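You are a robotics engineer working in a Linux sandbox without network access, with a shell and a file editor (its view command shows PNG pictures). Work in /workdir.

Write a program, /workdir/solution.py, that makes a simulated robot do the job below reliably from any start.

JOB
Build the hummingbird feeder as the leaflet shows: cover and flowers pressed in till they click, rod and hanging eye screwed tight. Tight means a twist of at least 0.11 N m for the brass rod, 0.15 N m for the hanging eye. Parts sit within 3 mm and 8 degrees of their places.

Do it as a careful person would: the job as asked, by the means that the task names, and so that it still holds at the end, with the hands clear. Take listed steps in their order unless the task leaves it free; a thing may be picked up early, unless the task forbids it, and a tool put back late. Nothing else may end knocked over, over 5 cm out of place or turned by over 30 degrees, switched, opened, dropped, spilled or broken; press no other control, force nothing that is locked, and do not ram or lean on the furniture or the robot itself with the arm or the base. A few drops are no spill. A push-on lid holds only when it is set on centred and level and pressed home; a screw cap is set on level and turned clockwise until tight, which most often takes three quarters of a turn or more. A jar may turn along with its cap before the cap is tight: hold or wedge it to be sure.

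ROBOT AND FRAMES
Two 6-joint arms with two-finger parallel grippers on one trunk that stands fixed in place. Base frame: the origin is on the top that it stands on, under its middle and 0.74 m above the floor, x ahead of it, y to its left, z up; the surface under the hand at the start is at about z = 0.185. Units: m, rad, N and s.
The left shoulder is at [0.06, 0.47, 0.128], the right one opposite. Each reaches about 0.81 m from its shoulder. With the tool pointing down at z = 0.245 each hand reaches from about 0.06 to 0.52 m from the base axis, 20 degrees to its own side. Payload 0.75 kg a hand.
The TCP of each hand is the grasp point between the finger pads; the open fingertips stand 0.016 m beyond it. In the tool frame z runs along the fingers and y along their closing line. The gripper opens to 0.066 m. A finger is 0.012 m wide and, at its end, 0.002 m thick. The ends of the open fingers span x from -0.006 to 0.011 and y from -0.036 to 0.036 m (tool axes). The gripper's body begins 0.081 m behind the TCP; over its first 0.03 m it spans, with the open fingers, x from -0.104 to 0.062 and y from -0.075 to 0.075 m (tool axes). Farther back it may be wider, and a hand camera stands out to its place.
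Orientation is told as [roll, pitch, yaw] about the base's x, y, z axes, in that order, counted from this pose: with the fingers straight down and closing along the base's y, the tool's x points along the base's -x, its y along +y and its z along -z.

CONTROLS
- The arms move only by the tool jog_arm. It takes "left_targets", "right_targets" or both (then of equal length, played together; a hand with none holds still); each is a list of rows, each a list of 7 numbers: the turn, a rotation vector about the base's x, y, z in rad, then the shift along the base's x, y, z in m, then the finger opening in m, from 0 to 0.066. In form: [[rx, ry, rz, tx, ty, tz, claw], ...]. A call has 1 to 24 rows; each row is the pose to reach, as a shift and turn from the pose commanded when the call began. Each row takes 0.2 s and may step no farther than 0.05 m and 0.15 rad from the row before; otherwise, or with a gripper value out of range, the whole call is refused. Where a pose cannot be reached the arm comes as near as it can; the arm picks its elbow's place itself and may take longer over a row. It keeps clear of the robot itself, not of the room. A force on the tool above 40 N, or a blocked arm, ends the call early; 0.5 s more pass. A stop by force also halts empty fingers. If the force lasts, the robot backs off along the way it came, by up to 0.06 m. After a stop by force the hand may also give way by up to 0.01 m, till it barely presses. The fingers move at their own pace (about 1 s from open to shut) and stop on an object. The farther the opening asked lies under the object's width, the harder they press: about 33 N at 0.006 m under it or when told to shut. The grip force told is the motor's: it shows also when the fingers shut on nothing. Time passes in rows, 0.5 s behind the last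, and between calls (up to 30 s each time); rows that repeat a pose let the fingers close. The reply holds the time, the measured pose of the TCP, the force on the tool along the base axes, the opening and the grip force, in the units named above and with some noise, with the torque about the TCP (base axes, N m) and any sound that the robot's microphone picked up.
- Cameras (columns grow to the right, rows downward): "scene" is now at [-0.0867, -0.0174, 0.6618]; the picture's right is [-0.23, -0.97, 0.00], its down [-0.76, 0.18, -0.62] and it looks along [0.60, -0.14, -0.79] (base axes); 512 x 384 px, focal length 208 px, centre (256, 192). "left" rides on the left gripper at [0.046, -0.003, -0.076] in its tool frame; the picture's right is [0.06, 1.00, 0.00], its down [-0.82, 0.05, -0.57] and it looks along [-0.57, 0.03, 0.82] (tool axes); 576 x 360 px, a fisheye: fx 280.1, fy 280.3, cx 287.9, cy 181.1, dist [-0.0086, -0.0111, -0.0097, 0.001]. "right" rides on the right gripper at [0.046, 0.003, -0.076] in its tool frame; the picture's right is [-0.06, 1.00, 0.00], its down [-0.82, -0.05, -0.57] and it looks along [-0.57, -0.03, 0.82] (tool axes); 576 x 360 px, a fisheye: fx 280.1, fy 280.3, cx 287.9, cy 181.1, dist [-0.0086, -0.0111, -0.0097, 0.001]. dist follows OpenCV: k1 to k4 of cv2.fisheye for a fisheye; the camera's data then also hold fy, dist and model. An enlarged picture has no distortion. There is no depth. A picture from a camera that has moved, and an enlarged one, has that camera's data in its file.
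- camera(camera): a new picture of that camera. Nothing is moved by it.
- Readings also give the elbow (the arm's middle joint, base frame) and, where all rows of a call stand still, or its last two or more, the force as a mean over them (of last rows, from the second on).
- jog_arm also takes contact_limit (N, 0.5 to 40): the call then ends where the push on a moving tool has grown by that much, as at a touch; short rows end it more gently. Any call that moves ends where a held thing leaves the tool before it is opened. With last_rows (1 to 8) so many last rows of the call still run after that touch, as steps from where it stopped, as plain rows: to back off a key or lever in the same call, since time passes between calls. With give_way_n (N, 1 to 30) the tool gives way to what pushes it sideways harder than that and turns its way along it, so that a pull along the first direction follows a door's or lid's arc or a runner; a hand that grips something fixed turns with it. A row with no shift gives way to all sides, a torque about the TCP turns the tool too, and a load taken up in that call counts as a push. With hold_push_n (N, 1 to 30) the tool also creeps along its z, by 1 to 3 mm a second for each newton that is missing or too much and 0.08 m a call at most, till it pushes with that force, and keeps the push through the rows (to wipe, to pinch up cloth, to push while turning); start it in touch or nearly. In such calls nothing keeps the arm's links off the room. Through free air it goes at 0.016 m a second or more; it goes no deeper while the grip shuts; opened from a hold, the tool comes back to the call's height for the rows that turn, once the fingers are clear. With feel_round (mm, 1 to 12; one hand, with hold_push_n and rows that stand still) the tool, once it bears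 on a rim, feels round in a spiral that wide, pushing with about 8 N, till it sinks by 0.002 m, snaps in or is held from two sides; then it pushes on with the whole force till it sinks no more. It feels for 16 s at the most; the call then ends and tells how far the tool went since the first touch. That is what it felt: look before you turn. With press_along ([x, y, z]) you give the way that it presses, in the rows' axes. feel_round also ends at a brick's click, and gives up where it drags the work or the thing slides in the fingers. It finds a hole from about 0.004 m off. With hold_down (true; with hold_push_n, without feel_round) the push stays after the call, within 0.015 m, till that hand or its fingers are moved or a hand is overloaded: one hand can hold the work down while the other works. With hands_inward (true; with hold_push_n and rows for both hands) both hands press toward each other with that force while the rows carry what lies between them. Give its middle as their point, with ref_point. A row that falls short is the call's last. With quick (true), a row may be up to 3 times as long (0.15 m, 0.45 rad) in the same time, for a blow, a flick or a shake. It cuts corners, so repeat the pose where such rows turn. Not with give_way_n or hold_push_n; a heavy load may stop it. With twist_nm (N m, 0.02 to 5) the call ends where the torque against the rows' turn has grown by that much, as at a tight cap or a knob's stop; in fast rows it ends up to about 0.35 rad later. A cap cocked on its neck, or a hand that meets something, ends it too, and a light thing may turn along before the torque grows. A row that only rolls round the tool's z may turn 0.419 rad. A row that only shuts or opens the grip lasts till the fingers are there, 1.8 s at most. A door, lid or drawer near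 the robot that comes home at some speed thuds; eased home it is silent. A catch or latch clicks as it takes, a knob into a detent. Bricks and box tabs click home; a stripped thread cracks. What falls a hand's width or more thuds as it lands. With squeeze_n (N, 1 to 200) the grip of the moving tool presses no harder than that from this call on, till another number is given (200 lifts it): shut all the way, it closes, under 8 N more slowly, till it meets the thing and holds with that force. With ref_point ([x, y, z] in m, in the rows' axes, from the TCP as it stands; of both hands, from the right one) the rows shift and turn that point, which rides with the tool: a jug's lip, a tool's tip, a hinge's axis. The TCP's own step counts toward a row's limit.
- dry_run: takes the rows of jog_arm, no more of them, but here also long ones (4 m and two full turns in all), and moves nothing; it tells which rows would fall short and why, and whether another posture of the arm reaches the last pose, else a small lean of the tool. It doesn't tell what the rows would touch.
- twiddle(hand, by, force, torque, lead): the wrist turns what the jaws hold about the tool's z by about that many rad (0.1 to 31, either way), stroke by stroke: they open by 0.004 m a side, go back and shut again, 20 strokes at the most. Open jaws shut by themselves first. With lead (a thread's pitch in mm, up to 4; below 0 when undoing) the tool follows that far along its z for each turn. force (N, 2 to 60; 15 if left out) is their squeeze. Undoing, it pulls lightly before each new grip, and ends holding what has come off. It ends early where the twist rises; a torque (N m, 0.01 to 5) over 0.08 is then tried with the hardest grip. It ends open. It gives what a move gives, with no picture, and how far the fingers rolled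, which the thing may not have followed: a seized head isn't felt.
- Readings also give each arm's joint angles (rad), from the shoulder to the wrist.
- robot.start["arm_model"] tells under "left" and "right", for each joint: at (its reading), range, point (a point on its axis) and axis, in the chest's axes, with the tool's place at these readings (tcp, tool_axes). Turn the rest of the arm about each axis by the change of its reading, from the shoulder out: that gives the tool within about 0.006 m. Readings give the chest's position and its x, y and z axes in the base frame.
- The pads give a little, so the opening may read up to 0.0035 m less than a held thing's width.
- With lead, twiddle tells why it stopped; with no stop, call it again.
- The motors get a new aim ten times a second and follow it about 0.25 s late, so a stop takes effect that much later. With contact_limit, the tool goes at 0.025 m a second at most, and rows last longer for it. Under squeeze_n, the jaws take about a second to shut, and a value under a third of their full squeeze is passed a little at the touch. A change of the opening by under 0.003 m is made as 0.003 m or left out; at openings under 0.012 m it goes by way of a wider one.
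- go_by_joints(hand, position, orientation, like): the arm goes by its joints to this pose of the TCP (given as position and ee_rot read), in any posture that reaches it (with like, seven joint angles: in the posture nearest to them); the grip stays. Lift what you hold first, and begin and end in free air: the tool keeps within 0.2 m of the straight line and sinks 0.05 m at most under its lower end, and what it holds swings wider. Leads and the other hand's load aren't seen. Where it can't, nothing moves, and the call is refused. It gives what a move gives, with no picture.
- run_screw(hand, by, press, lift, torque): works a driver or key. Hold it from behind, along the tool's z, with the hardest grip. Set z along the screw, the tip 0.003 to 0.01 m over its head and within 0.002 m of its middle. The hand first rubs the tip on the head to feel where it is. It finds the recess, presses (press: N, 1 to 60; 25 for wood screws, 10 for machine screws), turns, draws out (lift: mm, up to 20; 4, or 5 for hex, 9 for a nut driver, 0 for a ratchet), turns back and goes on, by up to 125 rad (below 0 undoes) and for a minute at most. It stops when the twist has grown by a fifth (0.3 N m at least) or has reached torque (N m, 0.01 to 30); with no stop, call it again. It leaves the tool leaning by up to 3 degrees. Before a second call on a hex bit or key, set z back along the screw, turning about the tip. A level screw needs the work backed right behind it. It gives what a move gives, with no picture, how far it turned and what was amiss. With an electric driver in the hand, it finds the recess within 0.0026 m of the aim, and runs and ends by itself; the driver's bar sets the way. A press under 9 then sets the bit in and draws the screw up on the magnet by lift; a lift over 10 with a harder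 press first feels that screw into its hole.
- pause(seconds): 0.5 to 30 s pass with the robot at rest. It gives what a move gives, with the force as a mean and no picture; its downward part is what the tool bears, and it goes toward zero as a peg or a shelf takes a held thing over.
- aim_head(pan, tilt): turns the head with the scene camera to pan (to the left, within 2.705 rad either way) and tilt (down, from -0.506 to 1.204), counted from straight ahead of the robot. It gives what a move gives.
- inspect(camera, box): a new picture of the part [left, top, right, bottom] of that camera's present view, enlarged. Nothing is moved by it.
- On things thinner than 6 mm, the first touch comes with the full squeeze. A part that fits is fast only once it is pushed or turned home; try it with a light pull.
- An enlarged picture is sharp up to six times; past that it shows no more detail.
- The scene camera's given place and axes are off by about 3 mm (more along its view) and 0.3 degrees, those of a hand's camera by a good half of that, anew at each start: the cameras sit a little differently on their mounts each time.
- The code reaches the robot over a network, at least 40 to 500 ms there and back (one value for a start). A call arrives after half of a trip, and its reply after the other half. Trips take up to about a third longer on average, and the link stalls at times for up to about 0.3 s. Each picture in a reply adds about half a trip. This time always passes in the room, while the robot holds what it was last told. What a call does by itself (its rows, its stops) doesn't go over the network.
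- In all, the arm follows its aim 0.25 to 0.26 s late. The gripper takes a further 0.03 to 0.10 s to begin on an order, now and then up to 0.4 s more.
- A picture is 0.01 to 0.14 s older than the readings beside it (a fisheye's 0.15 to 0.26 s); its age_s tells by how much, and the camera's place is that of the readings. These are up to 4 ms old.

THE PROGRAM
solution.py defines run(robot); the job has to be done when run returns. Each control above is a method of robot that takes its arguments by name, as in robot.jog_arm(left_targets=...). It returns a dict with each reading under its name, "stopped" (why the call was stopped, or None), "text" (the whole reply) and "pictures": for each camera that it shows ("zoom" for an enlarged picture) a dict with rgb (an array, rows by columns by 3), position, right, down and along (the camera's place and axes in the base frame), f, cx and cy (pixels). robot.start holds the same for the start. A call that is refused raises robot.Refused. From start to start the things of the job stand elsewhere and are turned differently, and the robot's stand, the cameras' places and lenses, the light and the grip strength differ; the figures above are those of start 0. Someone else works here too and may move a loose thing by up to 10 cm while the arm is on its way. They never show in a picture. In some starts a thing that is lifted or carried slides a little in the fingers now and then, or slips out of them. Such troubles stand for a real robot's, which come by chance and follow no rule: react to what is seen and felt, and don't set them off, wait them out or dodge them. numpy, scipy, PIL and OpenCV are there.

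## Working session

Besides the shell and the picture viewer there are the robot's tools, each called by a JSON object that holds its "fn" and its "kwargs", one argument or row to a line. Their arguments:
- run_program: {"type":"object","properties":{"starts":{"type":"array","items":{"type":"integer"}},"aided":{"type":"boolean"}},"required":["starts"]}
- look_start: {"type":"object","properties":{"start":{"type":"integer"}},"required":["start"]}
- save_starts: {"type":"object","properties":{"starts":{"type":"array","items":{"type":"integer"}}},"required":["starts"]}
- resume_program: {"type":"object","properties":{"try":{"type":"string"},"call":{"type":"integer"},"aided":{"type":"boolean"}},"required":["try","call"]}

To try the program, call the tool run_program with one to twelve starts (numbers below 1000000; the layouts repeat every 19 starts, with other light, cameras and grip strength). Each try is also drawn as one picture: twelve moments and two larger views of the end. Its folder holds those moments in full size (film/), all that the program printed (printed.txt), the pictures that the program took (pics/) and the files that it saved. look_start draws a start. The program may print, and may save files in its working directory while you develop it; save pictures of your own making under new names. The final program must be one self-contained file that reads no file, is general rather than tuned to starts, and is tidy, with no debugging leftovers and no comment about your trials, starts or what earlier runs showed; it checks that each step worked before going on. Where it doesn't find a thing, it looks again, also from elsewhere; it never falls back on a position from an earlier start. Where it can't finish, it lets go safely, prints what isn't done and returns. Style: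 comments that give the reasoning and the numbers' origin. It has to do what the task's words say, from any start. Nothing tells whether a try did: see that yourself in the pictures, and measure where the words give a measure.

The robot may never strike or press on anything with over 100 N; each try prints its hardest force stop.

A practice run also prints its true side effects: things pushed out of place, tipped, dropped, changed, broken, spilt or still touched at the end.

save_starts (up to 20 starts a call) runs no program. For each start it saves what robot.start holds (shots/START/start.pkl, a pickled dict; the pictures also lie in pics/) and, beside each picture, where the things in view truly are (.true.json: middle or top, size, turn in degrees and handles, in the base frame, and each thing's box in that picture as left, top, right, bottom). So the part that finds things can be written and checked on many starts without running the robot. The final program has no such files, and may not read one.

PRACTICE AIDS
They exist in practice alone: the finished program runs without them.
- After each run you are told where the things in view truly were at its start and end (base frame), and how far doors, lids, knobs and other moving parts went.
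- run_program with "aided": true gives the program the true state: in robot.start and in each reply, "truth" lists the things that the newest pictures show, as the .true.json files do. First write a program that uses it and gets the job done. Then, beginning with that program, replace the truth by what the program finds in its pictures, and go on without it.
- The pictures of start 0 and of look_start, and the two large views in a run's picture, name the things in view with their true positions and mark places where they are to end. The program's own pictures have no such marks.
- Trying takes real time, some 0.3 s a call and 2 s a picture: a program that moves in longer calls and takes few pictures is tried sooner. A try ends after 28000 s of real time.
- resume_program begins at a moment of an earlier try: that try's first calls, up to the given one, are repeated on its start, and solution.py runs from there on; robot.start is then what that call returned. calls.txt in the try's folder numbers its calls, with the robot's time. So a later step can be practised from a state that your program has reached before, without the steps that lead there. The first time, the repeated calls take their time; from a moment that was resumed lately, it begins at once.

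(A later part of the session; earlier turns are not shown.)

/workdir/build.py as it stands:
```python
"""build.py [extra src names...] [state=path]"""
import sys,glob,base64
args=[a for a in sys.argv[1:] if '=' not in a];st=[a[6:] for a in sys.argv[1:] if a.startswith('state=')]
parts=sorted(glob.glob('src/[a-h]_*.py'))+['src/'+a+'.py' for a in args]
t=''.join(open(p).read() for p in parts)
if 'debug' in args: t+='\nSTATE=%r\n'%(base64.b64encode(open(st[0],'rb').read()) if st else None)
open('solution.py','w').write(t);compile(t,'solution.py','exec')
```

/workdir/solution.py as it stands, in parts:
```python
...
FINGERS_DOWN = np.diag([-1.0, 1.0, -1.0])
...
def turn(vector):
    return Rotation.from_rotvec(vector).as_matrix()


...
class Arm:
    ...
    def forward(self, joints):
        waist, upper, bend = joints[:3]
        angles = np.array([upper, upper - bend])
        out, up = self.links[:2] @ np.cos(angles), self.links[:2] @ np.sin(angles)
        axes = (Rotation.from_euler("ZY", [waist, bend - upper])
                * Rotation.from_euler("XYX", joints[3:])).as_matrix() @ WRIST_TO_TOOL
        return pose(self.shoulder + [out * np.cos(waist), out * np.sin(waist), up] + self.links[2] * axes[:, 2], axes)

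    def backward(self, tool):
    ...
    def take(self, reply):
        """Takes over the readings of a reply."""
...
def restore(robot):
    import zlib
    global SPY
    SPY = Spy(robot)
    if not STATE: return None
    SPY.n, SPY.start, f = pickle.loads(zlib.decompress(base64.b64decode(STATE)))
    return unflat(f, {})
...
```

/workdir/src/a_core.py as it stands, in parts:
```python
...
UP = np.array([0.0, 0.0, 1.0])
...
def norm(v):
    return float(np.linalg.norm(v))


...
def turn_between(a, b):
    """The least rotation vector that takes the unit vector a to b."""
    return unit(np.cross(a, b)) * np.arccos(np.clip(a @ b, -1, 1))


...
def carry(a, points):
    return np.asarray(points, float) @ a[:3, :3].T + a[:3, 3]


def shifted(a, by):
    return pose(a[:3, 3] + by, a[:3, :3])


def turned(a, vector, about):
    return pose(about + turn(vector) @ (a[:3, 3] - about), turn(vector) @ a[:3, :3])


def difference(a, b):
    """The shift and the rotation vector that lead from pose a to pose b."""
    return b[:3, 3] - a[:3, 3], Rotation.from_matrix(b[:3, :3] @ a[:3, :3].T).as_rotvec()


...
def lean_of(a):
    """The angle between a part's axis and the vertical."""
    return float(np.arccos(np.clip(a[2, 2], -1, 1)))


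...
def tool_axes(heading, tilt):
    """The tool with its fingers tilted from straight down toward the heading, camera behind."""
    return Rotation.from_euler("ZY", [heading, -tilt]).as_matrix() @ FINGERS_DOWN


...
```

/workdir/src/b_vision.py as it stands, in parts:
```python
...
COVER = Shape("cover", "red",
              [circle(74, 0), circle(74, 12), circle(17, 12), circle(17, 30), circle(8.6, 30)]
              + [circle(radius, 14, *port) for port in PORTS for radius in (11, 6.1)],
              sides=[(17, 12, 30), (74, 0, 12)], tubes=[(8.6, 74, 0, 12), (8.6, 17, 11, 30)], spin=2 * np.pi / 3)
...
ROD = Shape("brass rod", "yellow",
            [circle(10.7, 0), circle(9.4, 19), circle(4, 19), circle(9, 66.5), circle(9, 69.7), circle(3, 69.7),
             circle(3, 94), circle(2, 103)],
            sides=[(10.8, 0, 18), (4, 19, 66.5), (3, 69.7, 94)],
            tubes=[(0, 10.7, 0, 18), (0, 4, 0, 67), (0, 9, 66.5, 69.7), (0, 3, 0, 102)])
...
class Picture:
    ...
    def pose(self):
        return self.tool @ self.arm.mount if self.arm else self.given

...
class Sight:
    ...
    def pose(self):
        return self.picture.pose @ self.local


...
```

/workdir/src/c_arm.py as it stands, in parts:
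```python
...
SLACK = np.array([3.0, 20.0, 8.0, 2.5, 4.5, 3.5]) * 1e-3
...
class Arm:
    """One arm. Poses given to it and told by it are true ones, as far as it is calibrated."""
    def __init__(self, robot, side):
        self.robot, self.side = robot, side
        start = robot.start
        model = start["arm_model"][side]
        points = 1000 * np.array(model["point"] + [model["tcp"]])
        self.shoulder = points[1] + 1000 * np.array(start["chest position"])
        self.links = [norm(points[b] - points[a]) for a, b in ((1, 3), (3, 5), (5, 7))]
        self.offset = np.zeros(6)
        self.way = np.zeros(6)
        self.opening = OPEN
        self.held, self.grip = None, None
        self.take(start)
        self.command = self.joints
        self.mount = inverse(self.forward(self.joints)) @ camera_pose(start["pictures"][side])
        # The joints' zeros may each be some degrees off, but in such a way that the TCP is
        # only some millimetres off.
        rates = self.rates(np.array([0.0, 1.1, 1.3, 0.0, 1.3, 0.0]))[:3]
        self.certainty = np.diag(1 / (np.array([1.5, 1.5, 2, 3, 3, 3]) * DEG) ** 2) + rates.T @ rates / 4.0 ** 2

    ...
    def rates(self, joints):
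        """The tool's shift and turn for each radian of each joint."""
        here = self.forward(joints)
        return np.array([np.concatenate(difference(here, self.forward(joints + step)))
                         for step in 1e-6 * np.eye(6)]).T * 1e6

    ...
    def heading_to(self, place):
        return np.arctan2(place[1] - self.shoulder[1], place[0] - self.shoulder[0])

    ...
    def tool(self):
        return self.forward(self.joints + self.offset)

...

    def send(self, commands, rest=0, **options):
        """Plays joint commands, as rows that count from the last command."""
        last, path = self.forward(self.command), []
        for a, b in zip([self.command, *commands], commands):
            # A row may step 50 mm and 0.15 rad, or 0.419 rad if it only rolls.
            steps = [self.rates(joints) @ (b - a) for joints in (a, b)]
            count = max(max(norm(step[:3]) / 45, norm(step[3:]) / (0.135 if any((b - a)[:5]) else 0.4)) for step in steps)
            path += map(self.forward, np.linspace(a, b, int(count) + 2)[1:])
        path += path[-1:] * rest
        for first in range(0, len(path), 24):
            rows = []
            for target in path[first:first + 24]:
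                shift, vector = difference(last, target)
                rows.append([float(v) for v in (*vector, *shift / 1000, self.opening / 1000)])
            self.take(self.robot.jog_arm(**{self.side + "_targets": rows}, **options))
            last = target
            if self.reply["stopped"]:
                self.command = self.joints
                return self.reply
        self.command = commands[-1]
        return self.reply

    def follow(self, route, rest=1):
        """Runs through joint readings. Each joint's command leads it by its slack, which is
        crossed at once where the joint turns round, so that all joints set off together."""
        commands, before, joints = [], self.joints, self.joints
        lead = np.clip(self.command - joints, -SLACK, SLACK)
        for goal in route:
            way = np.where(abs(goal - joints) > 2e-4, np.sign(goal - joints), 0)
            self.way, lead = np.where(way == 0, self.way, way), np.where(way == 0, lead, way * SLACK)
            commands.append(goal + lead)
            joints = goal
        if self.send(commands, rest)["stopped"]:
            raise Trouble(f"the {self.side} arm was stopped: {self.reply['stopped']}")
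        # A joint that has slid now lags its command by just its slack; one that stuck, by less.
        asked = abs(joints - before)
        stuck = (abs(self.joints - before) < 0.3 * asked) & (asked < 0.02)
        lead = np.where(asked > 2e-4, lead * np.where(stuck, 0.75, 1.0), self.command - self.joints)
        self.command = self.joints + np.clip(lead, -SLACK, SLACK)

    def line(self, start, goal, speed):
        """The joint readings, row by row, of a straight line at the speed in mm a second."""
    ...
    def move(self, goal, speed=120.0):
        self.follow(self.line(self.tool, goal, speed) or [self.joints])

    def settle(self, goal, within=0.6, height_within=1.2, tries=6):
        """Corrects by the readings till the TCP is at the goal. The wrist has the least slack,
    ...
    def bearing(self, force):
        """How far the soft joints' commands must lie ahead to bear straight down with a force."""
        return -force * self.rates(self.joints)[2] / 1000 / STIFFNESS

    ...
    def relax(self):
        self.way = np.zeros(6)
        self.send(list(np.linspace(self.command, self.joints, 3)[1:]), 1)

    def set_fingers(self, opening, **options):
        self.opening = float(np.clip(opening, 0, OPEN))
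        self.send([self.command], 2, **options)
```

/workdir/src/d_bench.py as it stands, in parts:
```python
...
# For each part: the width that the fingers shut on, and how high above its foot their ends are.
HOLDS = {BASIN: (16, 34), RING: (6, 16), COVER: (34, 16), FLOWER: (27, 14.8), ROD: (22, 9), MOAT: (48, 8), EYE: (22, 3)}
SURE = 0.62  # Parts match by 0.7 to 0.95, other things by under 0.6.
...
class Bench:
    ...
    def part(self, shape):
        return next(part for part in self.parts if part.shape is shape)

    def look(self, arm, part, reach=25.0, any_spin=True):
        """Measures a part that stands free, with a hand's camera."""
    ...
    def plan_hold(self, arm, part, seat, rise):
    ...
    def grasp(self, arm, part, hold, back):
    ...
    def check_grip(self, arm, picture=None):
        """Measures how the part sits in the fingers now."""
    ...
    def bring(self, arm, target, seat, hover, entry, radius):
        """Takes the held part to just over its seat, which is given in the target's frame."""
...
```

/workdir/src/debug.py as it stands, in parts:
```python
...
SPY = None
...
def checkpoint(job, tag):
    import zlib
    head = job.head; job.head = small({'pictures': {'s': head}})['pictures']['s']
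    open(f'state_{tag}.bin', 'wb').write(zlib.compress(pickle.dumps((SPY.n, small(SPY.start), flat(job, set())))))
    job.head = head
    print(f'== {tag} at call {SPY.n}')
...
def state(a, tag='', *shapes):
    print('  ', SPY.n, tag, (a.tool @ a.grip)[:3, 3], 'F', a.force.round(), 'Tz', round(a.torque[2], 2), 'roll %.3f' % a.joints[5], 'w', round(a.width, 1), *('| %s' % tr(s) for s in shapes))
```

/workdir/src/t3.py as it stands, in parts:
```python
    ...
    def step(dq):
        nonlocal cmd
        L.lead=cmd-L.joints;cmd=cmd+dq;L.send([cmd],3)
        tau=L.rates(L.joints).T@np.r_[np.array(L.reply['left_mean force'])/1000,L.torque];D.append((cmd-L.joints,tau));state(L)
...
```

View /workdir/runs/022_start0/film.png

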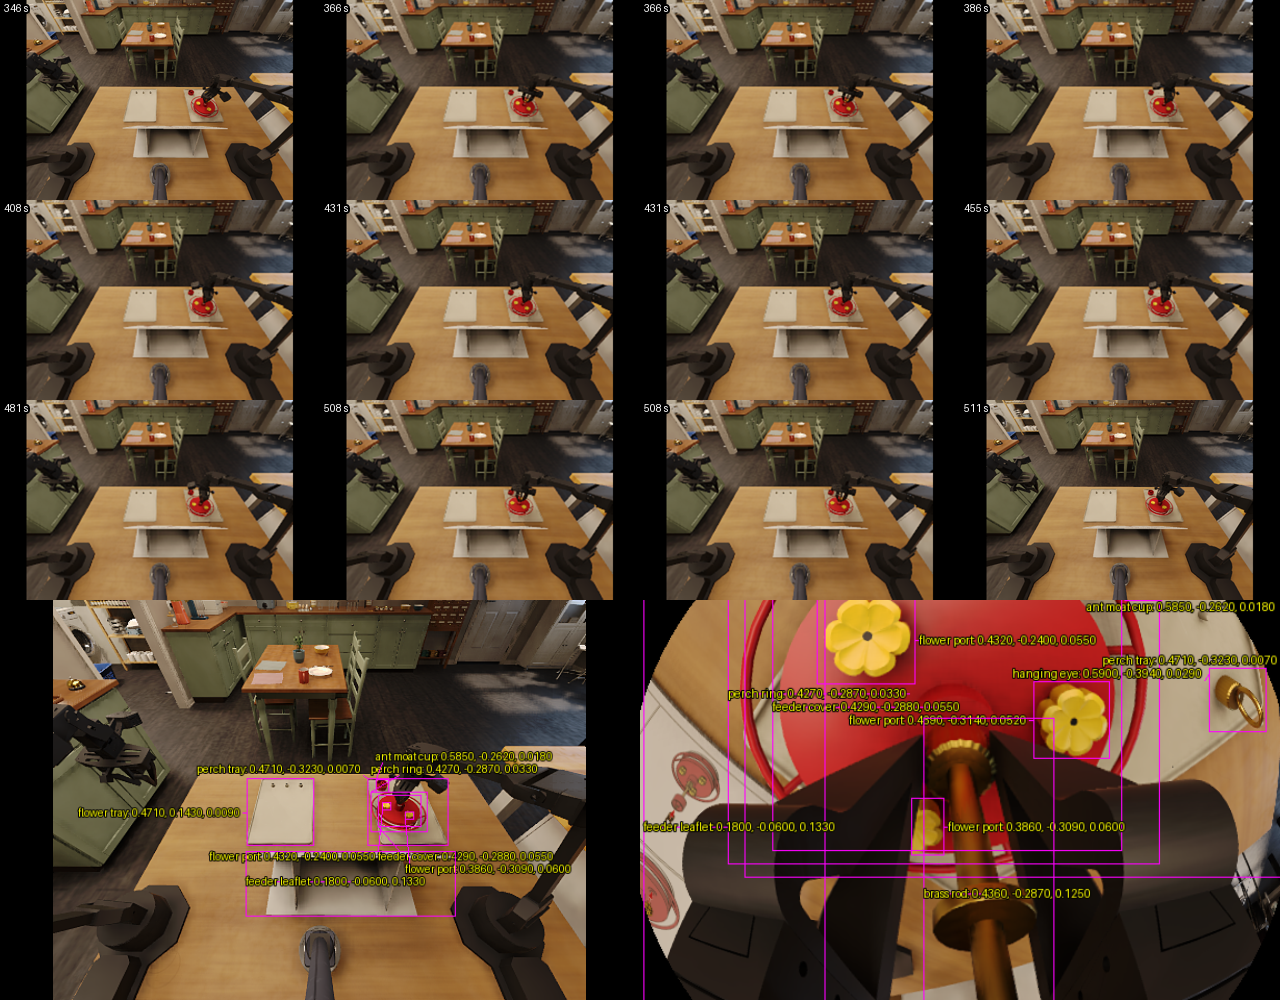

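```bash
cd /workdir && python3 - <<'E'
p='src/debug.py';t=open(p).read()
t=t.replace("""    print('  ', SPY.n, tag, (a.tool @ a.grip)[:3, 3], 'F',""","""    print('  ', SPY.n, tag, a.tool[:3, 3], np.degrees(a.tool[:2, 2]), 'F',""")
open(p,'w').write(t)
E
cat > src/t7.py <<'E'

def test(B):
    R,L=B.right,B.left;cover=B.part(COVER);rod=B.part(ROD);E=np.eye(6)[5]
    total=2.7
    R.relax();R.set_fingers(34)
    R.move(shifted(R.tool,UP*42),40)
    for k in range(8):
        R.send([R.command*(1-E)-2.75*E],1)
        rod.pose=shifted(cover.pose,UP*34);B.look(R,rod,6)
        G=pose(carry(rod.pose,(0,0,66)),R.tool[:3,:3]);G=turned(G,turn_between(G[:3,2],-UP),G[:3,3]);R.settle(G)
        R.set_fingers(0);state(R,'shut',ROD,COVER)
        checkpoint(B,'s%d'%k)
        base=R.joints
        for i in range(2):
            r0=R.joints[5]
            R.send([base+E*2.75*(i+1)+R.bearing(8+2*i)],1,twist_nm=0.25);total+=R.joints[5]-r0
            state(R,'turn %.2f'%(total/2/np.pi),ROD,COVER)
            if R.reply['stopped']: break
        if R.reply['stopped'] or abs(R.joints[5]-r0)<2: break
        R.relax();R.set_fingers(32)
    checkpoint(B,'end')
E
python3 build.py debug t7 state=runs/020_start0/state_turned.bin
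```

```text
(no output)
```

{"fn": "resume_program", "kwargs": {
  "try": "runs/020_start0",
  "call": 232,
  "aided": true
}}

```text
start 0: the program ran to its end; ended at 481 s after 57 calls; force stops 0; side effects: none; picture: runs/023_start0/film.png
truly, at the start (base frame, m): nectar basin middle [0.46, -0.089, 0.033], turned -67.0 degrees; perch ring middle [0.421, -0.327, 0.02], turned 91.0 degrees; ant moat cup middle [0.585, -0.264, 0.018], turned 91.0 degrees; feeder cover middle [0.431, 0.142, 0.02], turned 90.0 degrees; flower port middle [0.591, 0.084, 0.019], turned 90.0 degrees; flower port middle [0.591, 0.144, 0.019], turned 90.0 degrees; flower port middle [0.624, 0.245, 0.017], turned -80.0 degrees; brass rod middle [0.589, -0.336, 0.057], turned 91.0 degrees; hanging eye middle [0.59, -0.396, 0.029], turned 91.0 degrees; breakfast plate middle [0.255, -0.83, 0.196], turned 180.0 degrees; berry bowl middle [0.295, -1.035, 0.208], turned 180.0 degrees
truly, at the end (base frame, m): nectar basin middle [0.438, -0.34, 0.038], turned 108.0 degrees; perch ring middle [0.438, -0.34, 0.026], turned -63.0 degrees; ant moat cup middle [0.586, -0.263, 0.018], turned 91.0 degrees; feeder cover middle [0.438, -0.34, 0.048], turned -124.0 degrees; flower port middle [0.398, -0.313, 0.049], turned -79.0 degrees; flower port middle [0.434, -0.388, 0.049], turned -79.0 degrees; flower port middle [0.481, -0.319, 0.049], turned 85.0 degrees; brass rod middle [0.438, -0.34, 0.116], turned -38.0 degrees; hanging eye middle [0.591, -0.395, 0.029], turned 91.0 degrees; perch tray middle [0.472, -0.325, 0.007], turned 91.0 degrees; feeder leaflet middle [0.18, -0.06, 0.133], turned 90.0 degrees; flower tray middle [0.471, 0.143, 0.009], turned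 90.0 degrees
0 -328 68 y23.0 t0 | 419 -328 33 y-29.0 t0
 [254] look brass rod by right m0.69 s1.00 at [ 416.5 -328.3   67.5] moved [-3.8  0.6 -0. ] [ 0.2 -0.   0. ]
   261 shut [ 416.8 -328.3  133.6] [ 1.1 -0.1] F [13.  4.  0.] Tz 0.07 roll -2.734 w 13.2 | 419 -327 68 y23.0 t1 | 419 -328 34 y-28.0 t1
== s2 at call 261
   262 turn 2.61 [ 414.1 -330.1  132.4] [-1.4 -1.9] F [-10.  -3.   0.] Tz 0.06 roll 0.015 w 13.3 | 416 -328 68 y-134.0 t0 | 416 -328 33 y-118.0 t0
   263 turn 3.05 [ 415.3 -329.5  131.8] [-0.7  0.2] F [4. 1. 9.] Tz 0.06 roll 2.748 w 13.2 | 417 -328 66 y68.0 t0 | 417 -328 33 y-117.0 t0
 [267] look brass rod by right m0.70 s1.00 at [ 412.9 -329.    66.9] moved [-7.3 -0.1 -0.7] [-0.  -0.1 -0. ]
   269 shut [ 413.2 -329.3  133.5] [ 0.4 -0.2] F [14.  4. -0.] Tz 0.03 roll -2.734 w 13.3 | 416 -328 68 y68.0 t0 | 416 -328 34 y-116.0 t0
== s3 at call 269
   270 turn 3.49 [ 410.1 -332.3  132.4] [-1.8 -1.9] F [-14.  -6.  -0.] Tz 0.12 roll 0.017 w 13.2 | 412 -331 66 y-88.0 t0 | 412 -331 33 y-124.0 t0
   271 turn 3.92 [ 412.1 -332.6  131.7] [-1.2 -0.1] F [ 8. -0. 14.] Tz 0.1 roll 2.750 w 13.0 | 415 -331 66 y116.0 t0 | 415 -331 33 y-123.0 t0
 [275] look brass rod by right m0.74 s0.99 at [ 411.5 -331.2   65.9] moved [-8.7 -2.3 -1.6] [-0.  -0.1 -0. ]
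   277 shut [ 411.1 -332.5  132.9] [ 0.1 -0.3] F [15.  4.  1.] Tz 0.03 roll -2.734 w 13.6 | 414 -331 66 y116.0 t0 | 414 -331 33 y-122.0 t0
== s4 at call 277
   278 turn 4.36 [ 408.4 -333.8  131.9] [-1.8 -2.1] F [-14.  -5.   0.] Tz 0.1 roll 0.021 w 13.6 | 410 -332 66 y-41.0 t0 | 410 -332 33 y-145.0 t0
   279 turn 4.80 [ 409.  -332.7  131.5] [-1.7  0. ] F [ 4. -1. 12.] Tz 0.05 roll 2.754 w 13.4 | 411 -331 66 y162.0 t1 | 411 -331 34 y-146.0 t0
 [283] look brass rod by right m0.20 s1.00 at [ 415.9 -327.4   67.8] moved [-4.4  1.5  0.3] [-0.2 -0.2 -0. ]
   287 shut [ 421.9 -331.9  133.4] [-0.8 -0.5] F [-6. -3.  0.] Tz 0.07 roll -2.744 w 9.2 | 411 -330 66 y166.0 t0 | 411 -330 33 y-146.0 t0
== s5 at call 287
   288 turn 5.23 [ 419.4 -332.1  136.3] [-3.5 -2.5] F [-12.  -4.  -1.] Tz 0.06 roll 0.006 w 9.0 | 434 -326 68 y10.0 t3 | 432 -329 36 y-132.0 t2
   [289] jog_arm stopped in row 9 (right hand): the held thing left the tool; the commanded pose is now the measured one ['stopped in row 9 (right hand): the held thing left the tool; the commanded pose is now the measured one']
   289 turn 5.39 [ 421.  -330.8  135. ] [-4.1 -0.5] F [-0.  1. -1.] Tz -0.12 roll 1.011 w 0.0 | 438 -340 64 y-38.0 t0 | 438 -340 33 y-124.0 t0
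== end at call 289
```

```bash
cd /workdir && cat > tmp/q.py <<'E'
import sys;sys.path.insert(0,'.')
import pickle,numpy as np,zlib,base64
import solution as s
from solution import *
class R0: start=None;Refused=Exception
B=s.restore(R0());R,L=B.right,B.left
np.set_printoptions(precision=2)
print('offset',np.degrees(R.offset),np.degrees(L.offset))
st=pickle.load(open('shots/0/start.pkl','rb'))
for a in (R,L):
    a.take(st);print(a.side,st[a.side+'_ee_rot'],np.degrees(Rotation.from_matrix(a.tool[:3,:3]@FINGERS_DOWN).as_euler('xyz')),a.tool[:3,3],a.forward(a.joints)[:3,3])
Lg=pickle.load(open('runs/023_start0/log.pkl','rb'))
for e in Lg[:26]:
    if e[1]=='jog_arm':
        R.take(e[3]);print(e[0],np.degrees(R.joints),np.round(e[2]['right_targets'][-1],4).tolist())
E
python3 tmp/q.py
```

```text
offset [ 1.45 -0.53 -0.71 -3.76  1.46  0.56] [-1.1   0.57  0.78  2.86 -1.58 -0.78]
right [0.026, 0.023, -0.002] [0.08 5.04 0.36] [ 284.24 -755.92  249.18] [ 288.2 -754.8  248.3]
left [-0.021, 0.032, 0.0] [ 1.95  2.29 -0.47] [359.6  679.16 202.55] [359.7 675.7 202.8]
233 [ 20.84  68.47  92.19   2.33  65.43 164.59] [-0.0022, -0.0218, 0.0058, 0.003, 0.0022, 0.0096, 0.0]
234 [ 20.86  68.5   92.27   2.11  65.27 164.47] [0.0, 0.0, 0.0, 0.0, 0.0, 0.0, 0.034]
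235 [ 21.27  69.68  86.81   1.65  73.4  165.01] [0.0026, -0.0221, 0.0021, 0.0022, -0.0003, 0.0522, 0.034]
236 [  21.73   69.76   85.72    1.09   74.16 -156.98] [0.0017, 0.0218, -0.6564, 0.0, 0.0, 0.0, 0.034]
238 [  20.77   71.14   87.11    3.15   72.95 -158.66] [0.0411, -0.0141, 0.0021, -0.0031, -0.001, 0.004, 0.034]
239 [  20.24   71.46   87.6     3.68   72.47 -159.01] [0.0106, -0.0005, -0.0034, -0.0001, -0.0016, -0.0002, 0.034]
240 [  20.2    71.59   87.77    3.45   72.34 -159.05] [0.0, 0.0, 0.0, 0.0, 0.0, 0.0, 0.0]
241 [20.41 70.64 86.7   2.78 75.07 -1.28] [0.0056, 0.1858, -2.7435, -0.0001, -0.0007, -0.0111, 0.0]
242 [ 19.77  71.21  87.53   4.08  73.48 155.38] [-0.0304, 0.1536, -2.7457, -0.0002, -0.0001, -0.0013, 0.0]
243 [ 19.55  71.21  87.57   4.57  73.67 155.02] [0.0107, 0.0066, 0.0021, -0.0007, -0.0008, 0.0056, 0.0]
244 [ 19.52  71.25  87.59   4.67  73.61 155.02] [0.0, 0.0, 0.0, 0.0, 0.0, 0.0, 0.032]
245 [  20.04   70.5    87.23    3.74   73.46 -156.99] [-0.0157, 0.0539, -0.8193, 0.0, 0.0, 0.0, 0.032]
247 [  20.3    72.1    88.67    3.62   72.04 -156.9 ] [0.0044, -0.035, -0.0056, -0.0029, 0.0017, 0.0057, 0.032]
248 [  20.46   72.17   88.75    3.29   72.03 -156.64] [0.0, 0.0, 0.0, 0.0, 0.0, 0.0, 0.0]
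249 [20.7  71.   87.45  2.71 74.87  0.91] [0.0072, 0.175, -2.7457, 0.0, -0.0009, -0.0108, 0.0]
250 [ 19.9   71.52  88.27   3.81  73.21 157.99] [-0.0324, 0.1454, -2.7461, -0.0002, -0.0001, -0.0013, 0.0]
251 [ 19.61  71.53  88.27   4.35  73.33 157.48] [0.0083, 0.0074, -0.003, 0.0008, -0.0015, 0.0049, 0.0]
252 [ 19.63  71.54  88.24   4.35  73.37 157.5 ] [0.0, 0.0, 0.0, 0.0, 0.0, 0.0, 0.032]
253 [  20.19   70.78   87.76    3.59   73.57 -156.86] [-0.0158, 0.0468, -0.7743, 0.0, 0.0, 0.0, 0.032]
255 [  20.05   71.97   88.49    3.57   72.57 -157.16] [0.0096, -0.0367, -0.0043, -0.0009, 0.0001, 0.0069, 0.032]
```

```bash
cd /workdir && cat > tmp/q.py <<'E'
import sys;sys.path.insert(0,'.')
import pickle,numpy as np,zlib,base64
import solution as s
from solution import *
class R0: start=None;Refused=Exception
B=s.restore(R0());R,L=B.right,B.left
np.set_printoptions(precision=1)
st=pickle.load(open('shots/0/start.pkl','rb'))
ev=[]
for r,a,b in (('012',0,26),('013',26,65),('017',65,163),('019',163,196),('020',196,232),('023',232,300)):
    ev+=[e for e in pickle.load(open(f'runs/{r}_start0/log.pkl','rb')) if a<e[0]<=b and e[1]=='jog_arm']
R.take(st);C0=R.forward(R.joints);Cs=[C0,pose(C0[:3,3],FINGERS_DOWN)]
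for e in ev:
    if 'right_targets' not in e[2]: continue
    row=np.array(e[2]['right_targets'][-1]);Cs=[pose(C[:3,3]+1000*row[3:6],turn(row[:3])@C[:3,:3]) for C in Cs]
    R.take(e[3])
    if e[0]%4==0 or 234<e[0]<252: print(e[0],np.degrees(R.joints).round(),*[np.degrees(R.joints-R.backward(C)) for C in Cs],e[3]['stopped'] or '')
E
python3 tmp/q.py
```

```text
4 [  6. 103.  96.  -2.  85.   2.] [ 0.8 -1.1 -1.  -0.9  0.8  0.7] [-0.6 -2.  -1.8  0.9  2.  -0.7] 
12 [43. 51. 56. -0. 86. -0.] [ 0.2  0.2  0.5 -0.9  0.1  0.5] [-0.4 -0.8 -1.2  0.6  2.1 -0.1] 
20 [  6.  72. 100.   4.  60.   5.] [ 0.8 -1.  -0.  -1.4  0.4  1.7] [-0.1 -1.7 -0.9  0.6  1.9 -0.1] 
24 [ 6. 71. 99.  4. 61.  5.] [ 0.7 -1.3  0.6 -1.2  0.1  1.3] [-0.2 -1.9 -0.3  0.7  1.5 -0.3] 
28 [32. 36. 43.  4. 84.  4.] [ 0.3  0.3  0.3 -0.8 -0.   0.4] [-0.3 -0.8 -1.7  0.8  2.1 -0.2] 
32 [33. 38. 46.  4. 81.  5.] [ 0.3 -2.3 -0.3 -1.   0.5  0.4] [-0.3 -3.4 -2.1  0.7  2.5 -0.3] 
36 [32. 38. 49.  4. 78.  5.] [ 0.2  0.2 -0.2 -0.9  0.4  0.5] [-0.4 -0.8 -2.   0.7  2.3 -0.3] 
40 [  3. 104.  95.   4.  84.  -0.] [ 1.  -0.9 -0.9 -0.9  0.7  1. ] [-0.4 -1.7 -1.7  0.9  2.1 -0.5] 
168 [50. 42. 49.  3. 81. 23.] [ 0.3  0.2 -0.3 -1.1  0.5  0.3] [-0.4 -0.3 -1.1  0.8  1.5 -0.6] 
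172 [49. 40. 52.  4. 76. 23.] [ 0.5  0.  -0.8 -0.8  1.1  0.2] [-0.3 -0.5 -1.6  1.2  2.1 -0.9] 
176 [49. 39. 51.  4. 77. 23.] [ 0.5 -0.3 -0.2 -1.2  0.6  0.5] [-0.2 -0.8 -1.1  0.8  1.7 -0.5] 
184 [20. 66. 94.  4. 61.  5.] [ 0.5 -0.2  0.4 -1.   0.5  1. ] [-0.4 -0.9 -0.5  0.8  2.  -0.6] 
188 [19. 42. 50.  4. 81. -1.] [ 0.5  0.2  0.6 -0.9 -0.1  0.7] [-0.  -1.  -1.3  0.6  2.1  0.1] 
200 [13. 36. 50.  4. 74. -1.] [ 0.4  0.5  0.6 -1.  -0.1  0.8] [-0.2 -0.6 -1.4  0.5  2.2  0. ] 
204 [13. 35. 49.  3. 75. -1.] [ 0.4  0.4  1.  -0.9 -0.2  0.6] [-0.2 -0.8 -1.1  0.6  2.2 -0.2] 
208 [20. 71. 88.  3. 71.  6.] [ 0.2 -1.7 -0.5 -0.9  0.5  0.3] [-0.7 -2.4 -1.4  0.9  1.9 -1. ] 
212 [20. 69. 92.  4. 66.  9.] [ 0.7  0.5 -0.1 -1.   0.5  1. ] [-0.2 -0.2 -1.   0.8  1.8 -0.5] 
216 [20. 69. 91.  4. 67.  9.] [ 0.4  0.7  0.5 -0.9 -0.1  0.8] [-0.4  0.1 -0.3  0.9  1.3 -0.7] 
220 [20. 69. 93.  3. 65.  9.] [ 0.2  1.4  0.6 -1.   1.   0.8] [-0.7  0.8 -0.3  0.9  2.3 -0.8] 
224 [20. 69. 93.  3. 64. 43.] [ 0.2  1.6 -1.  -1.4  1.5  0.5] [-0.8  1.7 -0.9  0.8  1.4 -1.4] 
228 [ 20.  69.  93.   3.  65. 112.] [-0.2  1.2 -1.5 -0.4  2.3  0.1] [-0.5  2.3  0.1  0.4 -0.1 -0.5] 
235 [ 21.  70.  87.   2.  73. 165.] [-0.2 -2.3 -0.7  0.5  1.8 -0.3] [ 0.3 -1.2  0.7 -0.7 -0.2  0.7] 
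236 [  22.   70.   86.    1.   74. -157.] [-0.4 -1.7 -1.1  1.1  1.6 -0.9] [ 0.6 -1.3 -0.6 -0.9  0.8  0.8] 
238 [  21.   71.   87.    3.   73. -159.] [-0.4 -2.1 -1.3  1.1  1.8 -0.9] [ 0.6 -1.7 -0.8 -0.9  1.   0.9] 
239 [  20.   71.   88.    4.   72. -159.] [-0.4 -2.  -1.3  1.   1.7 -0.7] [ 0.6 -1.6 -0.7 -1.   0.9  1. ] 
240 [  20.   72.   88.    3.   72. -159.] [-0.4 -1.9 -1.1  0.8  1.6 -0.8] [ 0.6 -1.5 -0.6 -1.2  0.8  1. ] 
241 [20. 71. 87.  3. 75. -1.] [ 0.4  0.8  0.6 -1.   0.1  0.5] [-0.3  0.  -0.5  0.5  1.7 -0.5] 
242 [ 20.  71.  88.   4.  73. 155.] [-0.3 -0.7 -1.7  0.3  3.  -0.4] [ 0.2  0.4 -0.2 -0.5  0.8  0.4] 
243 [ 20.  71.  88.   5.  74. 155.] [-0.  -1.1 -1.1  0.1  2.  -0.1] [ 0.4  0.1  0.4 -0.7 -0.2  0.7] 
244 [ 20.  71.  88.   5.  74. 155.] [-0.1 -1.  -1.   0.2  2.  -0.1] [ 0.4  0.1  0.5 -0.6 -0.3  0.7] 
245 [  20.   70.   87.    4.   73. -157.] [-0.3 -1.6 -1.1  0.8  1.4 -0.4] [ 0.7 -1.2 -0.6 -1.2  0.6  1.3] 
247 [  20.   72.   89.    4.   72. -157.] [-0.7 -1.9 -1.   1.2  1.5 -1.3] [ 0.3 -1.5 -0.6 -0.8  0.8  0.5] 
248 [  20.   72.   89.    3.   72. -157.] [-0.5 -1.8 -0.9  0.9  1.5 -1.1] [ 0.5 -1.4 -0.5 -1.2  0.8  0.7] 
249 [21. 71. 87.  3. 75.  1.] [ 0.5  0.6  0.4 -0.9  0.4  0. ] [-0.3 -0.2 -0.7  0.7  1.9 -1.1] 
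250 [ 20.  72.  88.   4.  73. 158.] [-0.4 -0.9 -1.7  0.3  2.8 -0.5] [ 0.1  0.2 -0.3 -0.6  0.6  0.4] 
251 [ 20.  72.  88.   4.  73. 157.] [-0.1 -0.9 -0.9  0.2  1.7 -0.5] [ 0.3  0.2  0.6 -0.7 -0.4  0.3] 
252 [ 20.  72.  88.   4.  73. 157.] [-0.1 -0.9 -0.9  0.2  1.8 -0.5] [ 0.4  0.2  0.6 -0.7 -0.4  0.4] 
256 [  21.   72.   89.    4.   72. -156.] [-0.4 -2.  -1.2  0.6  1.7 -0.5] [ 0.6 -1.6 -0.8 -1.5  1.   1.3] 
260 [  20.   73.   90.    4.   71. -157.] [-0.6 -1.7 -1.   1.1  1.6 -1. ] [ 0.4 -1.4 -0.6 -1.   0.9  0.9] 
264 [ 19.  72.  89.   5.  73. 157.] [-0.2 -0.8 -0.6  0.2  1.9 -0.2] [ 0.3  0.3  0.9 -0.7 -0.3  0.6] 
268 [  20.   73.   90.    4.   71. -157.] [-0.6 -1.9 -0.9  1.1  1.4 -1.1] [ 0.4 -1.5 -0.5 -1.   0.7  0.7] 
272 [ 19.  72.  89.   5.  73. 157.] [-0.  -0.8 -0.7  0.1  1.6 -0.2] [ 0.4  0.3  0.7 -0.8 -0.6  0.6] 
276 [  20.   73.   90.    4.   72. -157.] [-0.6 -1.9 -1.2  1.1  1.7 -1. ] [ 0.4 -1.5 -0.7 -1.   1.   0.9] 
280 [ 19.  73.  90.   5.  73. 157.] [-0.1 -0.8 -0.9 -0.   1.8  0.1] [ 0.4  0.3  0.5 -0.9 -0.4  0.9] 
284 [  20.   71.   88.    4.   72. -157.] [-0.6 -0.2 -0.3  1.4  1.8 -1.1] [ 0.4  0.2  0.1 -0.6  1.   0.6] 
288 [20. 69. 85.  3. 78.  0.] [ 0.6  0.7  0.5 -0.8  0.2  0. ] [-0.2 -0.1 -0.6  0.7  1.7 -0.9] 
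```

```bash
cd /workdir
cat > src/t8.py <<'E'

def test(B):
    R=B.right;E=np.eye(6)[5];np.set_printoptions(precision=2)
    def show(tag): print(tag,np.degrees(R.joints-R.command),R.tool[:3,3],np.degrees(R.tool[:2,2]),R.reply['t'])
    P=np.array([420,-330,200.]);G=R.forward(R.backward(pose(P,tool_axes(R.heading_to(P),0)))-R.offset)
    R.take(SPY.go_by_joints(hand='right',position=list(G[:3,3]/1000),orientation=list(Rotation.from_matrix(G[:3,:3]@FINGERS_DOWN).as_euler('xyz'))))
    R.command=R.backward(G);show('go')
    def rolls():
        for r in (1.4,2.8,1.4,0,-1.4,-2.8,0):
            R.send([R.command*(1-E)+r*E],1);show(r)
    rolls()
    for dx in (0.05,-0.05):
        R.send([R.command+dx*np.eye(6)[2]],1,contact_limit=0.5);show('stop')
        if R.reply['stopped']:break
    R.send([R.command],3);show('rest')
    rolls()
E
python3 build.py debug t8 state=runs/019_start0/state_ontray.bin
```

```text
(no output)
```

{"fn": "resume_program", "kwargs": {
  "try": "runs/019_start0",
  "call": 196,
  "aided": true
}}

```text
start 0: the program ran to its end; ended at 328 s after 17 calls; force stops 0; side effects: none; picture: runs/024_start0/film.png
truly, at the start (base frame, m): nectar basin middle [0.46, -0.089, 0.033], turned -67.0 degrees; perch ring middle [0.421, -0.327, 0.02], turned 91.0 degrees; ant moat cup middle [0.585, -0.264, 0.018], turned 91.0 degrees; feeder cover middle [0.431, 0.142, 0.02], turned 90.0 degrees; flower port middle [0.591, 0.084, 0.019], turned 90.0 degrees; flower port middle [0.591, 0.144, 0.019], turned 90.0 degrees; flower port middle [0.624, 0.245, 0.017], turned -80.0 degrees; brass rod middle [0.589, -0.336, 0.057], turned 91.0 degrees; hanging eye middle [0.59, -0.396, 0.029], turned 91.0 degrees; breakfast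 plate middle [0.255, -0.83, 0.196], turned 180.0 degrees; berry bowl middle [0.295, -1.035, 0.208], turned 180.0 degrees
truly, at the end (base frame, m): nectar basin middle [0.423, -0.328, 0.038], turned -79.0 degrees; perch ring middle [0.423, -0.327, 0.026], turned 109.0 degrees; ant moat cup middle [0.585, -0.264, 0.018], turned 91.0 degrees; feeder cover middle [0.423, -0.328, 0.048], turned 48.0 degrees; flower port middle [0.459, -0.36, 0.049], turned 93.0 degrees; flower port middle [0.433, -0.281, 0.049], turned 93.0 degrees; flower port middle [0.377, -0.342, 0.049], turned -103.0 degrees; brass rod middle [0.589, -0.336, 0.057], turned 91.0 degrees; hanging eye middle [0.59, -0.396, 0.029], turned 91.0 degrees; perch tray middle [0.471, -0.326, 0.007], turned 91.0 degrees; feeder leaflet middle [0.18, -0.06, 0.133], turned 90.0 degrees; flower tray middle [0.471, 0.143, 0.009], turned 90.0 degrees
go [-0.11 -2.01  0.99 -0.14 -0.48  0.05] [ 420.37 -331.18  181.37] [-2.29 -1.03] 299.2
1.4 [-0.03 -1.85  0.6  -0.08 -0.12 -0.22] [ 420.27 -330.39  184.45] [-2.14 -0.92] 300.9
2.8 [ 0.01 -1.84  0.52 -0.1  -0.03  0.01] [ 420.18 -330.19  184.95] [-2.13 -0.94] 302.7
1.4 [-0.01 -1.73  0.56 -0.06 -0.1   0.21] [ 420.17 -330.19  185.44] [-2.02 -0.85] 304.5
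0 [-0.02 -1.65  0.6  -0.12 -0.2   0.4 ] [ 420.38 -330.48  185.75] [-1.87 -0.86] 306.3
-1.4 [ 0.   -1.67  0.49 -0.17 -0.13  0.49] [ 420.58 -330.38  186.25] [-1.83 -0.89] 308.1
-2.8 [-0.04 -1.65  0.43 -0.04 -0.01  0.36] [ 420.37 -330.29  186.63] [-1.91 -0.79] 309.8
0 [ 0.05 -1.61  0.44 -0.14 -0.17 -0.5 ] [ 420.68 -329.87  186.84] [-1.7  -0.81] 312.4
   [205] jog_arm stopped in row 1 (right hand): the force on the tool changed by as much as was asked; the commanded pose now lies on the row's line, as far along as the tool got ["stopped in row 1 (right hand): the force on the tool changed by as much as was asked; the commanded pose now lies on the row's line, as far along as the tool got"]
stop [0. 0. 0. 0. 0. 0.] [ 419.69 -330.2   185.75] [-1.9  -0.88] 313.5
rest [-0.01 -0.03 -0.08 -0.    0.05 -0.01] [ 419.89 -330.19  185.95] [-1.9  -0.88] 315.1
1.4 [ 0.54 -0.15 -0.8  -1.13  1.31  0.28] [ 418.76 -330.92  189.06] [-2.08 -2.19] 316.9
2.8 [ 0.29 -0.98 -1.92 -0.55  2.79  0.04] [ 418.78 -330.56  189.28] [-3.42 -2.09] 318.7
1.4 [ 0.69 -1.   -1.46 -1.28  1.4   1.12] [ 421.55 -329.25  186.67] [-2.28 -2.44] 320.5
0 [ 0.18 -1.04 -0.62 -0.1   0.12  0.34] [ 422.27 -328.23  181.87] [-2.36 -1.18] 322.3
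-1.4 [-0.56 -1.01 -0.59  1.13  1.07 -0.65] [ 419.33 -330.15  182.17] [-3.7  -0.34] 324.0
-2.8 [-0.38 -1.11 -2.07  0.51  2.99  0.21] [ 419.12 -331.28  189.24] [-3.98 -1.12] 325.8
0 [-0.19 -1.14 -0.65  0.11  0.1  -0.46] [ 423.22 -329.82  181.32] [-2.49 -0.99] 328.4
```

```bash
cd /workdir
python3 - <<'E'
p='src/c_arm.py';t=open(p).read()
a=t.index('    def send(self');b=t.index('    def follow(self')
t=t[:a]+'''    def jump(self, goal):
        """Rows count from the last command, which no reading tells. This move gives it outright."""
        self.command, self.sag = self.backward(goal) - self.offset, np.zeros(6)
        goal = self.forward(self.command)
        self.take(self.robot.go_by_joints(
            hand=self.side, position=(goal[:3, 3] / 1000).tolist(), like=list(self.reply[self.side + "_joint angles"]),
            orientation=Rotation.from_matrix(goal[:3, :3] @ FINGERS_DOWN).as_euler("xyz").tolist()))

    def send(self, commands, rest=0, **options):
        """Plays joint commands. The sag under the arm's weight is added to them."""
        path = [self.command]
        for a, b in zip([self.command, *commands], commands):
            # A row may step 50 mm and 0.15 rad, or 0.419 rad if it only rolls.
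            steps = [self.rates(joints) @ (b - a) for joints in (a, b)]
            count = max(max(norm(step[:3]) / 45, norm(step[3:]) / (0.135 if any((b - a)[:5]) else 0.4)) for step in steps)
            path += list(np.linspace(a, b, int(count) + 2)[1:])
        path += path[-1:] * rest
        for first in range(0, len(path) - 1, 24):
            piece, rows = np.array(path[first:first + 25]), []
            for joints in piece[1:]:
                shift, vector = difference(self.forward(piece[0] + self.sag), self.forward(joints + self.sag))
                rows.append([float(v) for v in (*vector, *shift / 1000, self.opening / 1000)])
            self.take(self.robot.jog_arm(**{self.side + "_targets": rows}, **options))
            self.command = piece[-1]
            if self.reply["stopped"]:
                if "row's line" in self.reply["stopped"]:
                    passed = np.linspace(piece[:-1], piece[1:], 40).reshape(-1, 6)
                    self.command = passed[np.linalg.norm(passed - self.joints, axis=1).argmin()]
                else:
                    self.command = self.joints - self.sag
                break
        return self.reply

'''+t[b:]
t=t.replace('''        self.command = self.joints + np.clip(lead, -SLACK, SLACK)
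''','''        command = self.joints + np.clip(lead, -SLACK, SLACK)
        self.command, self.sag = command, self.sag + self.command - command
''')
t=t.replace("        self.command = self.joints\n        self.mount","        self.command, self.sag = self.joints, np.zeros(6)\n        self.mount")
open(p,'w').write(t)
p='src/d_bench.py';t=open(p).read()
t=t.replace("ROD: (22, 9)","ROD: (22, 12)")
open(p,'w').write(t)
E
cat > src/t6.py <<'E'

def test(B):
    R,L=B.right,B.left;cover=B.part(COVER);rod=B.part(ROD);E=np.eye(6)[5];L.sag=np.zeros(6)
    R.jump(shifted(R.tool,UP*30))
    seat=pose((0,0,30))
    hold=B.plan_hold(R,rod,cover.pose@seat,30);print('tilt',np.degrees(lean_of(hold@pose(axes=FINGERS_DOWN))))
    B.grasp(R,rod,hold,25);state(R,'grasped',ROD)
    R.move(shifted(R.tool,UP*25),50);B.check_grip(R)
    goal=B.bring(R,cover,seat,32,11,50);state(R,'entry',ROD,COVER)
    checkpoint(B,'entry')
    R.move(goal(5),20);total=0;print(np.degrees(R.sag))
    for k in range(9):
        R.send([R.joints+R.bearing(18)],2);state(R,'bear',ROD,COVER)
        r0=R.joints[5]
        R.send([R.command*(1-E)+2.75*E],1,twist_nm=0.25);total+=R.joints[5]-r0
        state(R,'turn %.2f'%(total/2/np.pi),ROD,COVER)
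        if R.reply['stopped']: break
        R.relax();R.set_fingers(38)
        R.send([R.command*(1-E)-2.75*E],1)
        if k==0: rod.pose=R.tool@R.grip
        B.look(R,rod,6)
        G=pose(carry(rod.pose,(0,0,28)),R.tool[:3,:3]);G=turned(G,turn_between(G[:3,2],-UP),G[:3,3]);R.settle(G)
        R.set_fingers(0);checkpoint(B,'s%d'%k)
    checkpoint(B,'end')
E
python3 build.py debug t6 state=runs/019_start0/state_ontray.bin
```

```text
(no output)
```

{"fn": "resume_program", "kwargs": {
  "try": "runs/019_start0",
  "call": 196,
  "aided": true
}}

```text
start 0: the program ran to its end; ended at 452 s after 90 calls; force stops 0; side effects: hum rod is still touched; picture: runs/025_start0/film.png
truly, at the start (base frame, m): nectar basin middle [0.46, -0.089, 0.033], turned -67.0 degrees; perch ring middle [0.421, -0.327, 0.02], turned 91.0 degrees; ant moat cup middle [0.585, -0.264, 0.018], turned 91.0 degrees; feeder cover middle [0.431, 0.142, 0.02], turned 90.0 degrees; flower port middle [0.591, 0.084, 0.019], turned 90.0 degrees; flower port middle [0.591, 0.144, 0.019], turned 90.0 degrees; flower port middle [0.624, 0.245, 0.017], turned -80.0 degrees; brass rod middle [0.589, -0.336, 0.057], turned 91.0 degrees; hanging eye middle [0.59, -0.396, 0.029], turned 91.0 degrees; breakfast plate middle [0.255, -0.83, 0.196], turned 180.0 degrees; berry bowl middle [0.295, -1.035, 0.208], turned 180.0 degrees
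truly, at the end (base frame, m): nectar basin middle [0.43, -0.326, 0.038], turned -90.0 degrees; perch ring middle [0.431, -0.326, 0.026], turned 100.0 degrees; ant moat cup middle [0.584, -0.264, 0.018], turned 91.0 degrees; feeder cover middle [0.43, -0.326, 0.048], turned 38.0 degrees; flower port middle [0.46, -0.364, 0.049], turned 83.0 degrees; flower port middle [0.448, -0.282, 0.049], turned 83.0 degrees; flower port middle [0.383, -0.333, 0.049], turned -113.0 degrees; brass rod middle [0.43, -0.326, 0.115], turned 82.0 degrees; hanging eye middle [0.589, -0.396, 0.029], turned 91.0 degrees; perch tray middle [0.47, -0.326, 0.007], turned 91.0 degrees; feeder leaflet middle [0.18, -0.06, 0.133], turned 90.0 degrees; flower tray middle [0.471, 0.143, 0.009], turned 90.0 degrees
[ 6.  3. 16.] Tz 0.07 roll -2.737 w 20.4 | 422 -327 68 y-15.0 t0 | 422 -327 33 y47.0 t0
   231 turn 2.16 [ 417.7 -330.6   95.3] [-0.1  0. ] F [ 5.  1. 16.] Tz 0.16 roll 2.741 w 20.4 | 421 -328 68 y30.0 t0 | 421 -328 33 y47.0 t0
 [235] look brass rod by right m0.66 s0.92 at [ 418.2 -328.2   67.7] moved [-2.5  0.5 -1.5] [ 0.6  0.9 -0.1]
== s2 at call 242
   243 bear [ 417.8 -329.4   96.2] [ 0.7 -0.2] F [ 8.  2. 14.] Tz 0.07 roll -2.723 w 20.9 | 421 -328 68 y29.0 t0 | 421 -328 33 y47.0 t0
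   244 turn 3.03 [ 417.3 -330.2   94.8] [ 0.5 -0.3] F [ 2.  1. 11.] Tz 0.12 roll 2.741 w 20.9 | 420 -328 66 y78.0 t0 | 420 -328 33 y47.0 t0
 [248] look brass rod by right m0.61 s0.92 at [ 417.3 -328.4   66.9] moved [-0.9 -0.2 -0.9] [ 0.  -0.1 -0. ]
== s3 at call 251
   252 bear [ 418.8 -329.    94.8] [-0.5 -0. ] F [ 5.  2. 10.] Tz 0.1 roll -2.756 w 20.4 | 420 -328 66 y78.0 t0 | 420 -328 33 y47.0 t0
   253 turn 3.91 [ 417.8 -329.    94. ] [-0.9  0. ] F [-2. -2.  5.] Tz 0.0 roll 2.741 w 20.4 | 419 -328 66 y121.0 t0 | 419 -328 33 y47.0 t0
 [257] look brass rod by right m0.61 s0.91 at [ 415.7 -328.4   65.8] moved [-2.5 -0.2 -1.9] [ 0.  -0.1 -0. ]
== s4 at call 263
   264 bear [ 417.7 -328.4   95.6] [0.7 0.4] F [ 8.  5. 17.] Tz 0.06 roll -2.739 w 20.9 | 419 -327 66 y121.0 t0 | 419 -327 33 y47.0 t0
   265 turn 4.78 [ 417.  -327.5   94.3] [0.5 0.5] F [ 0. -0.  8.] Tz 0.03 roll 2.747 w 20.9 | 419 -327 64 y168.0 t0 | 419 -327 33 y47.0 t0
 [269] look brass rod by right m0.54 s0.91 at [ 416.2 -326.9   66.7] moved [-2.   1.2 -1.1] [0.  0.5 0.1]
== s5 at call 275
   276 bear [ 417.5 -328.6   95.9] [ 1.  -0.1] F [ 6.  2. 13.] Tz 0.02 roll -2.732 w 20.4 | 418 -327 64 y167.0 t0 | 418 -327 33 y47.0 t0
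   277 turn 5.65 [ 417.  -327.7   94.6] [0.8 0. ] F [-2.  2.  8.] Tz 0.03 roll 2.742 w 20.4 | 418 -327 64 y-148.0 t0 | 418 -327 33 y47.0 t0
 [281] look brass rod by right m0.47 s0.91 at [ 416.3 -327.4   66.6] moved [-1.9  0.8 -1.2] [-0.1 -0.5 -0.1]
== s6 at call 284
   285 bear [ 418.6 -328.    95.2] [-0.6 -0.6] F [ 2.  2. 12.] Tz -0.01 roll -2.759 w 20.9 | 419 -327 64 y-148.0 t0 | 419 -327 33 y47.0 t0
   [286] jog_arm stopped in row 9 (right hand): the torque grew by the amount asked; the commanded pose is now the measured one ['stopped in row 9 (right hand): the torque grew by the amount asked; the commanded pose is now the measured one']
   286 turn 6.14 [ 414.3 -328.3   93.7] [-1.6 -0.9] F [0. 0. 2.] Tz -0.33 roll 0.337 w 5.7 | 430 -326 64 y82.0 t0 | 430 -326 33 y38.0 t0
== end at call 286
```

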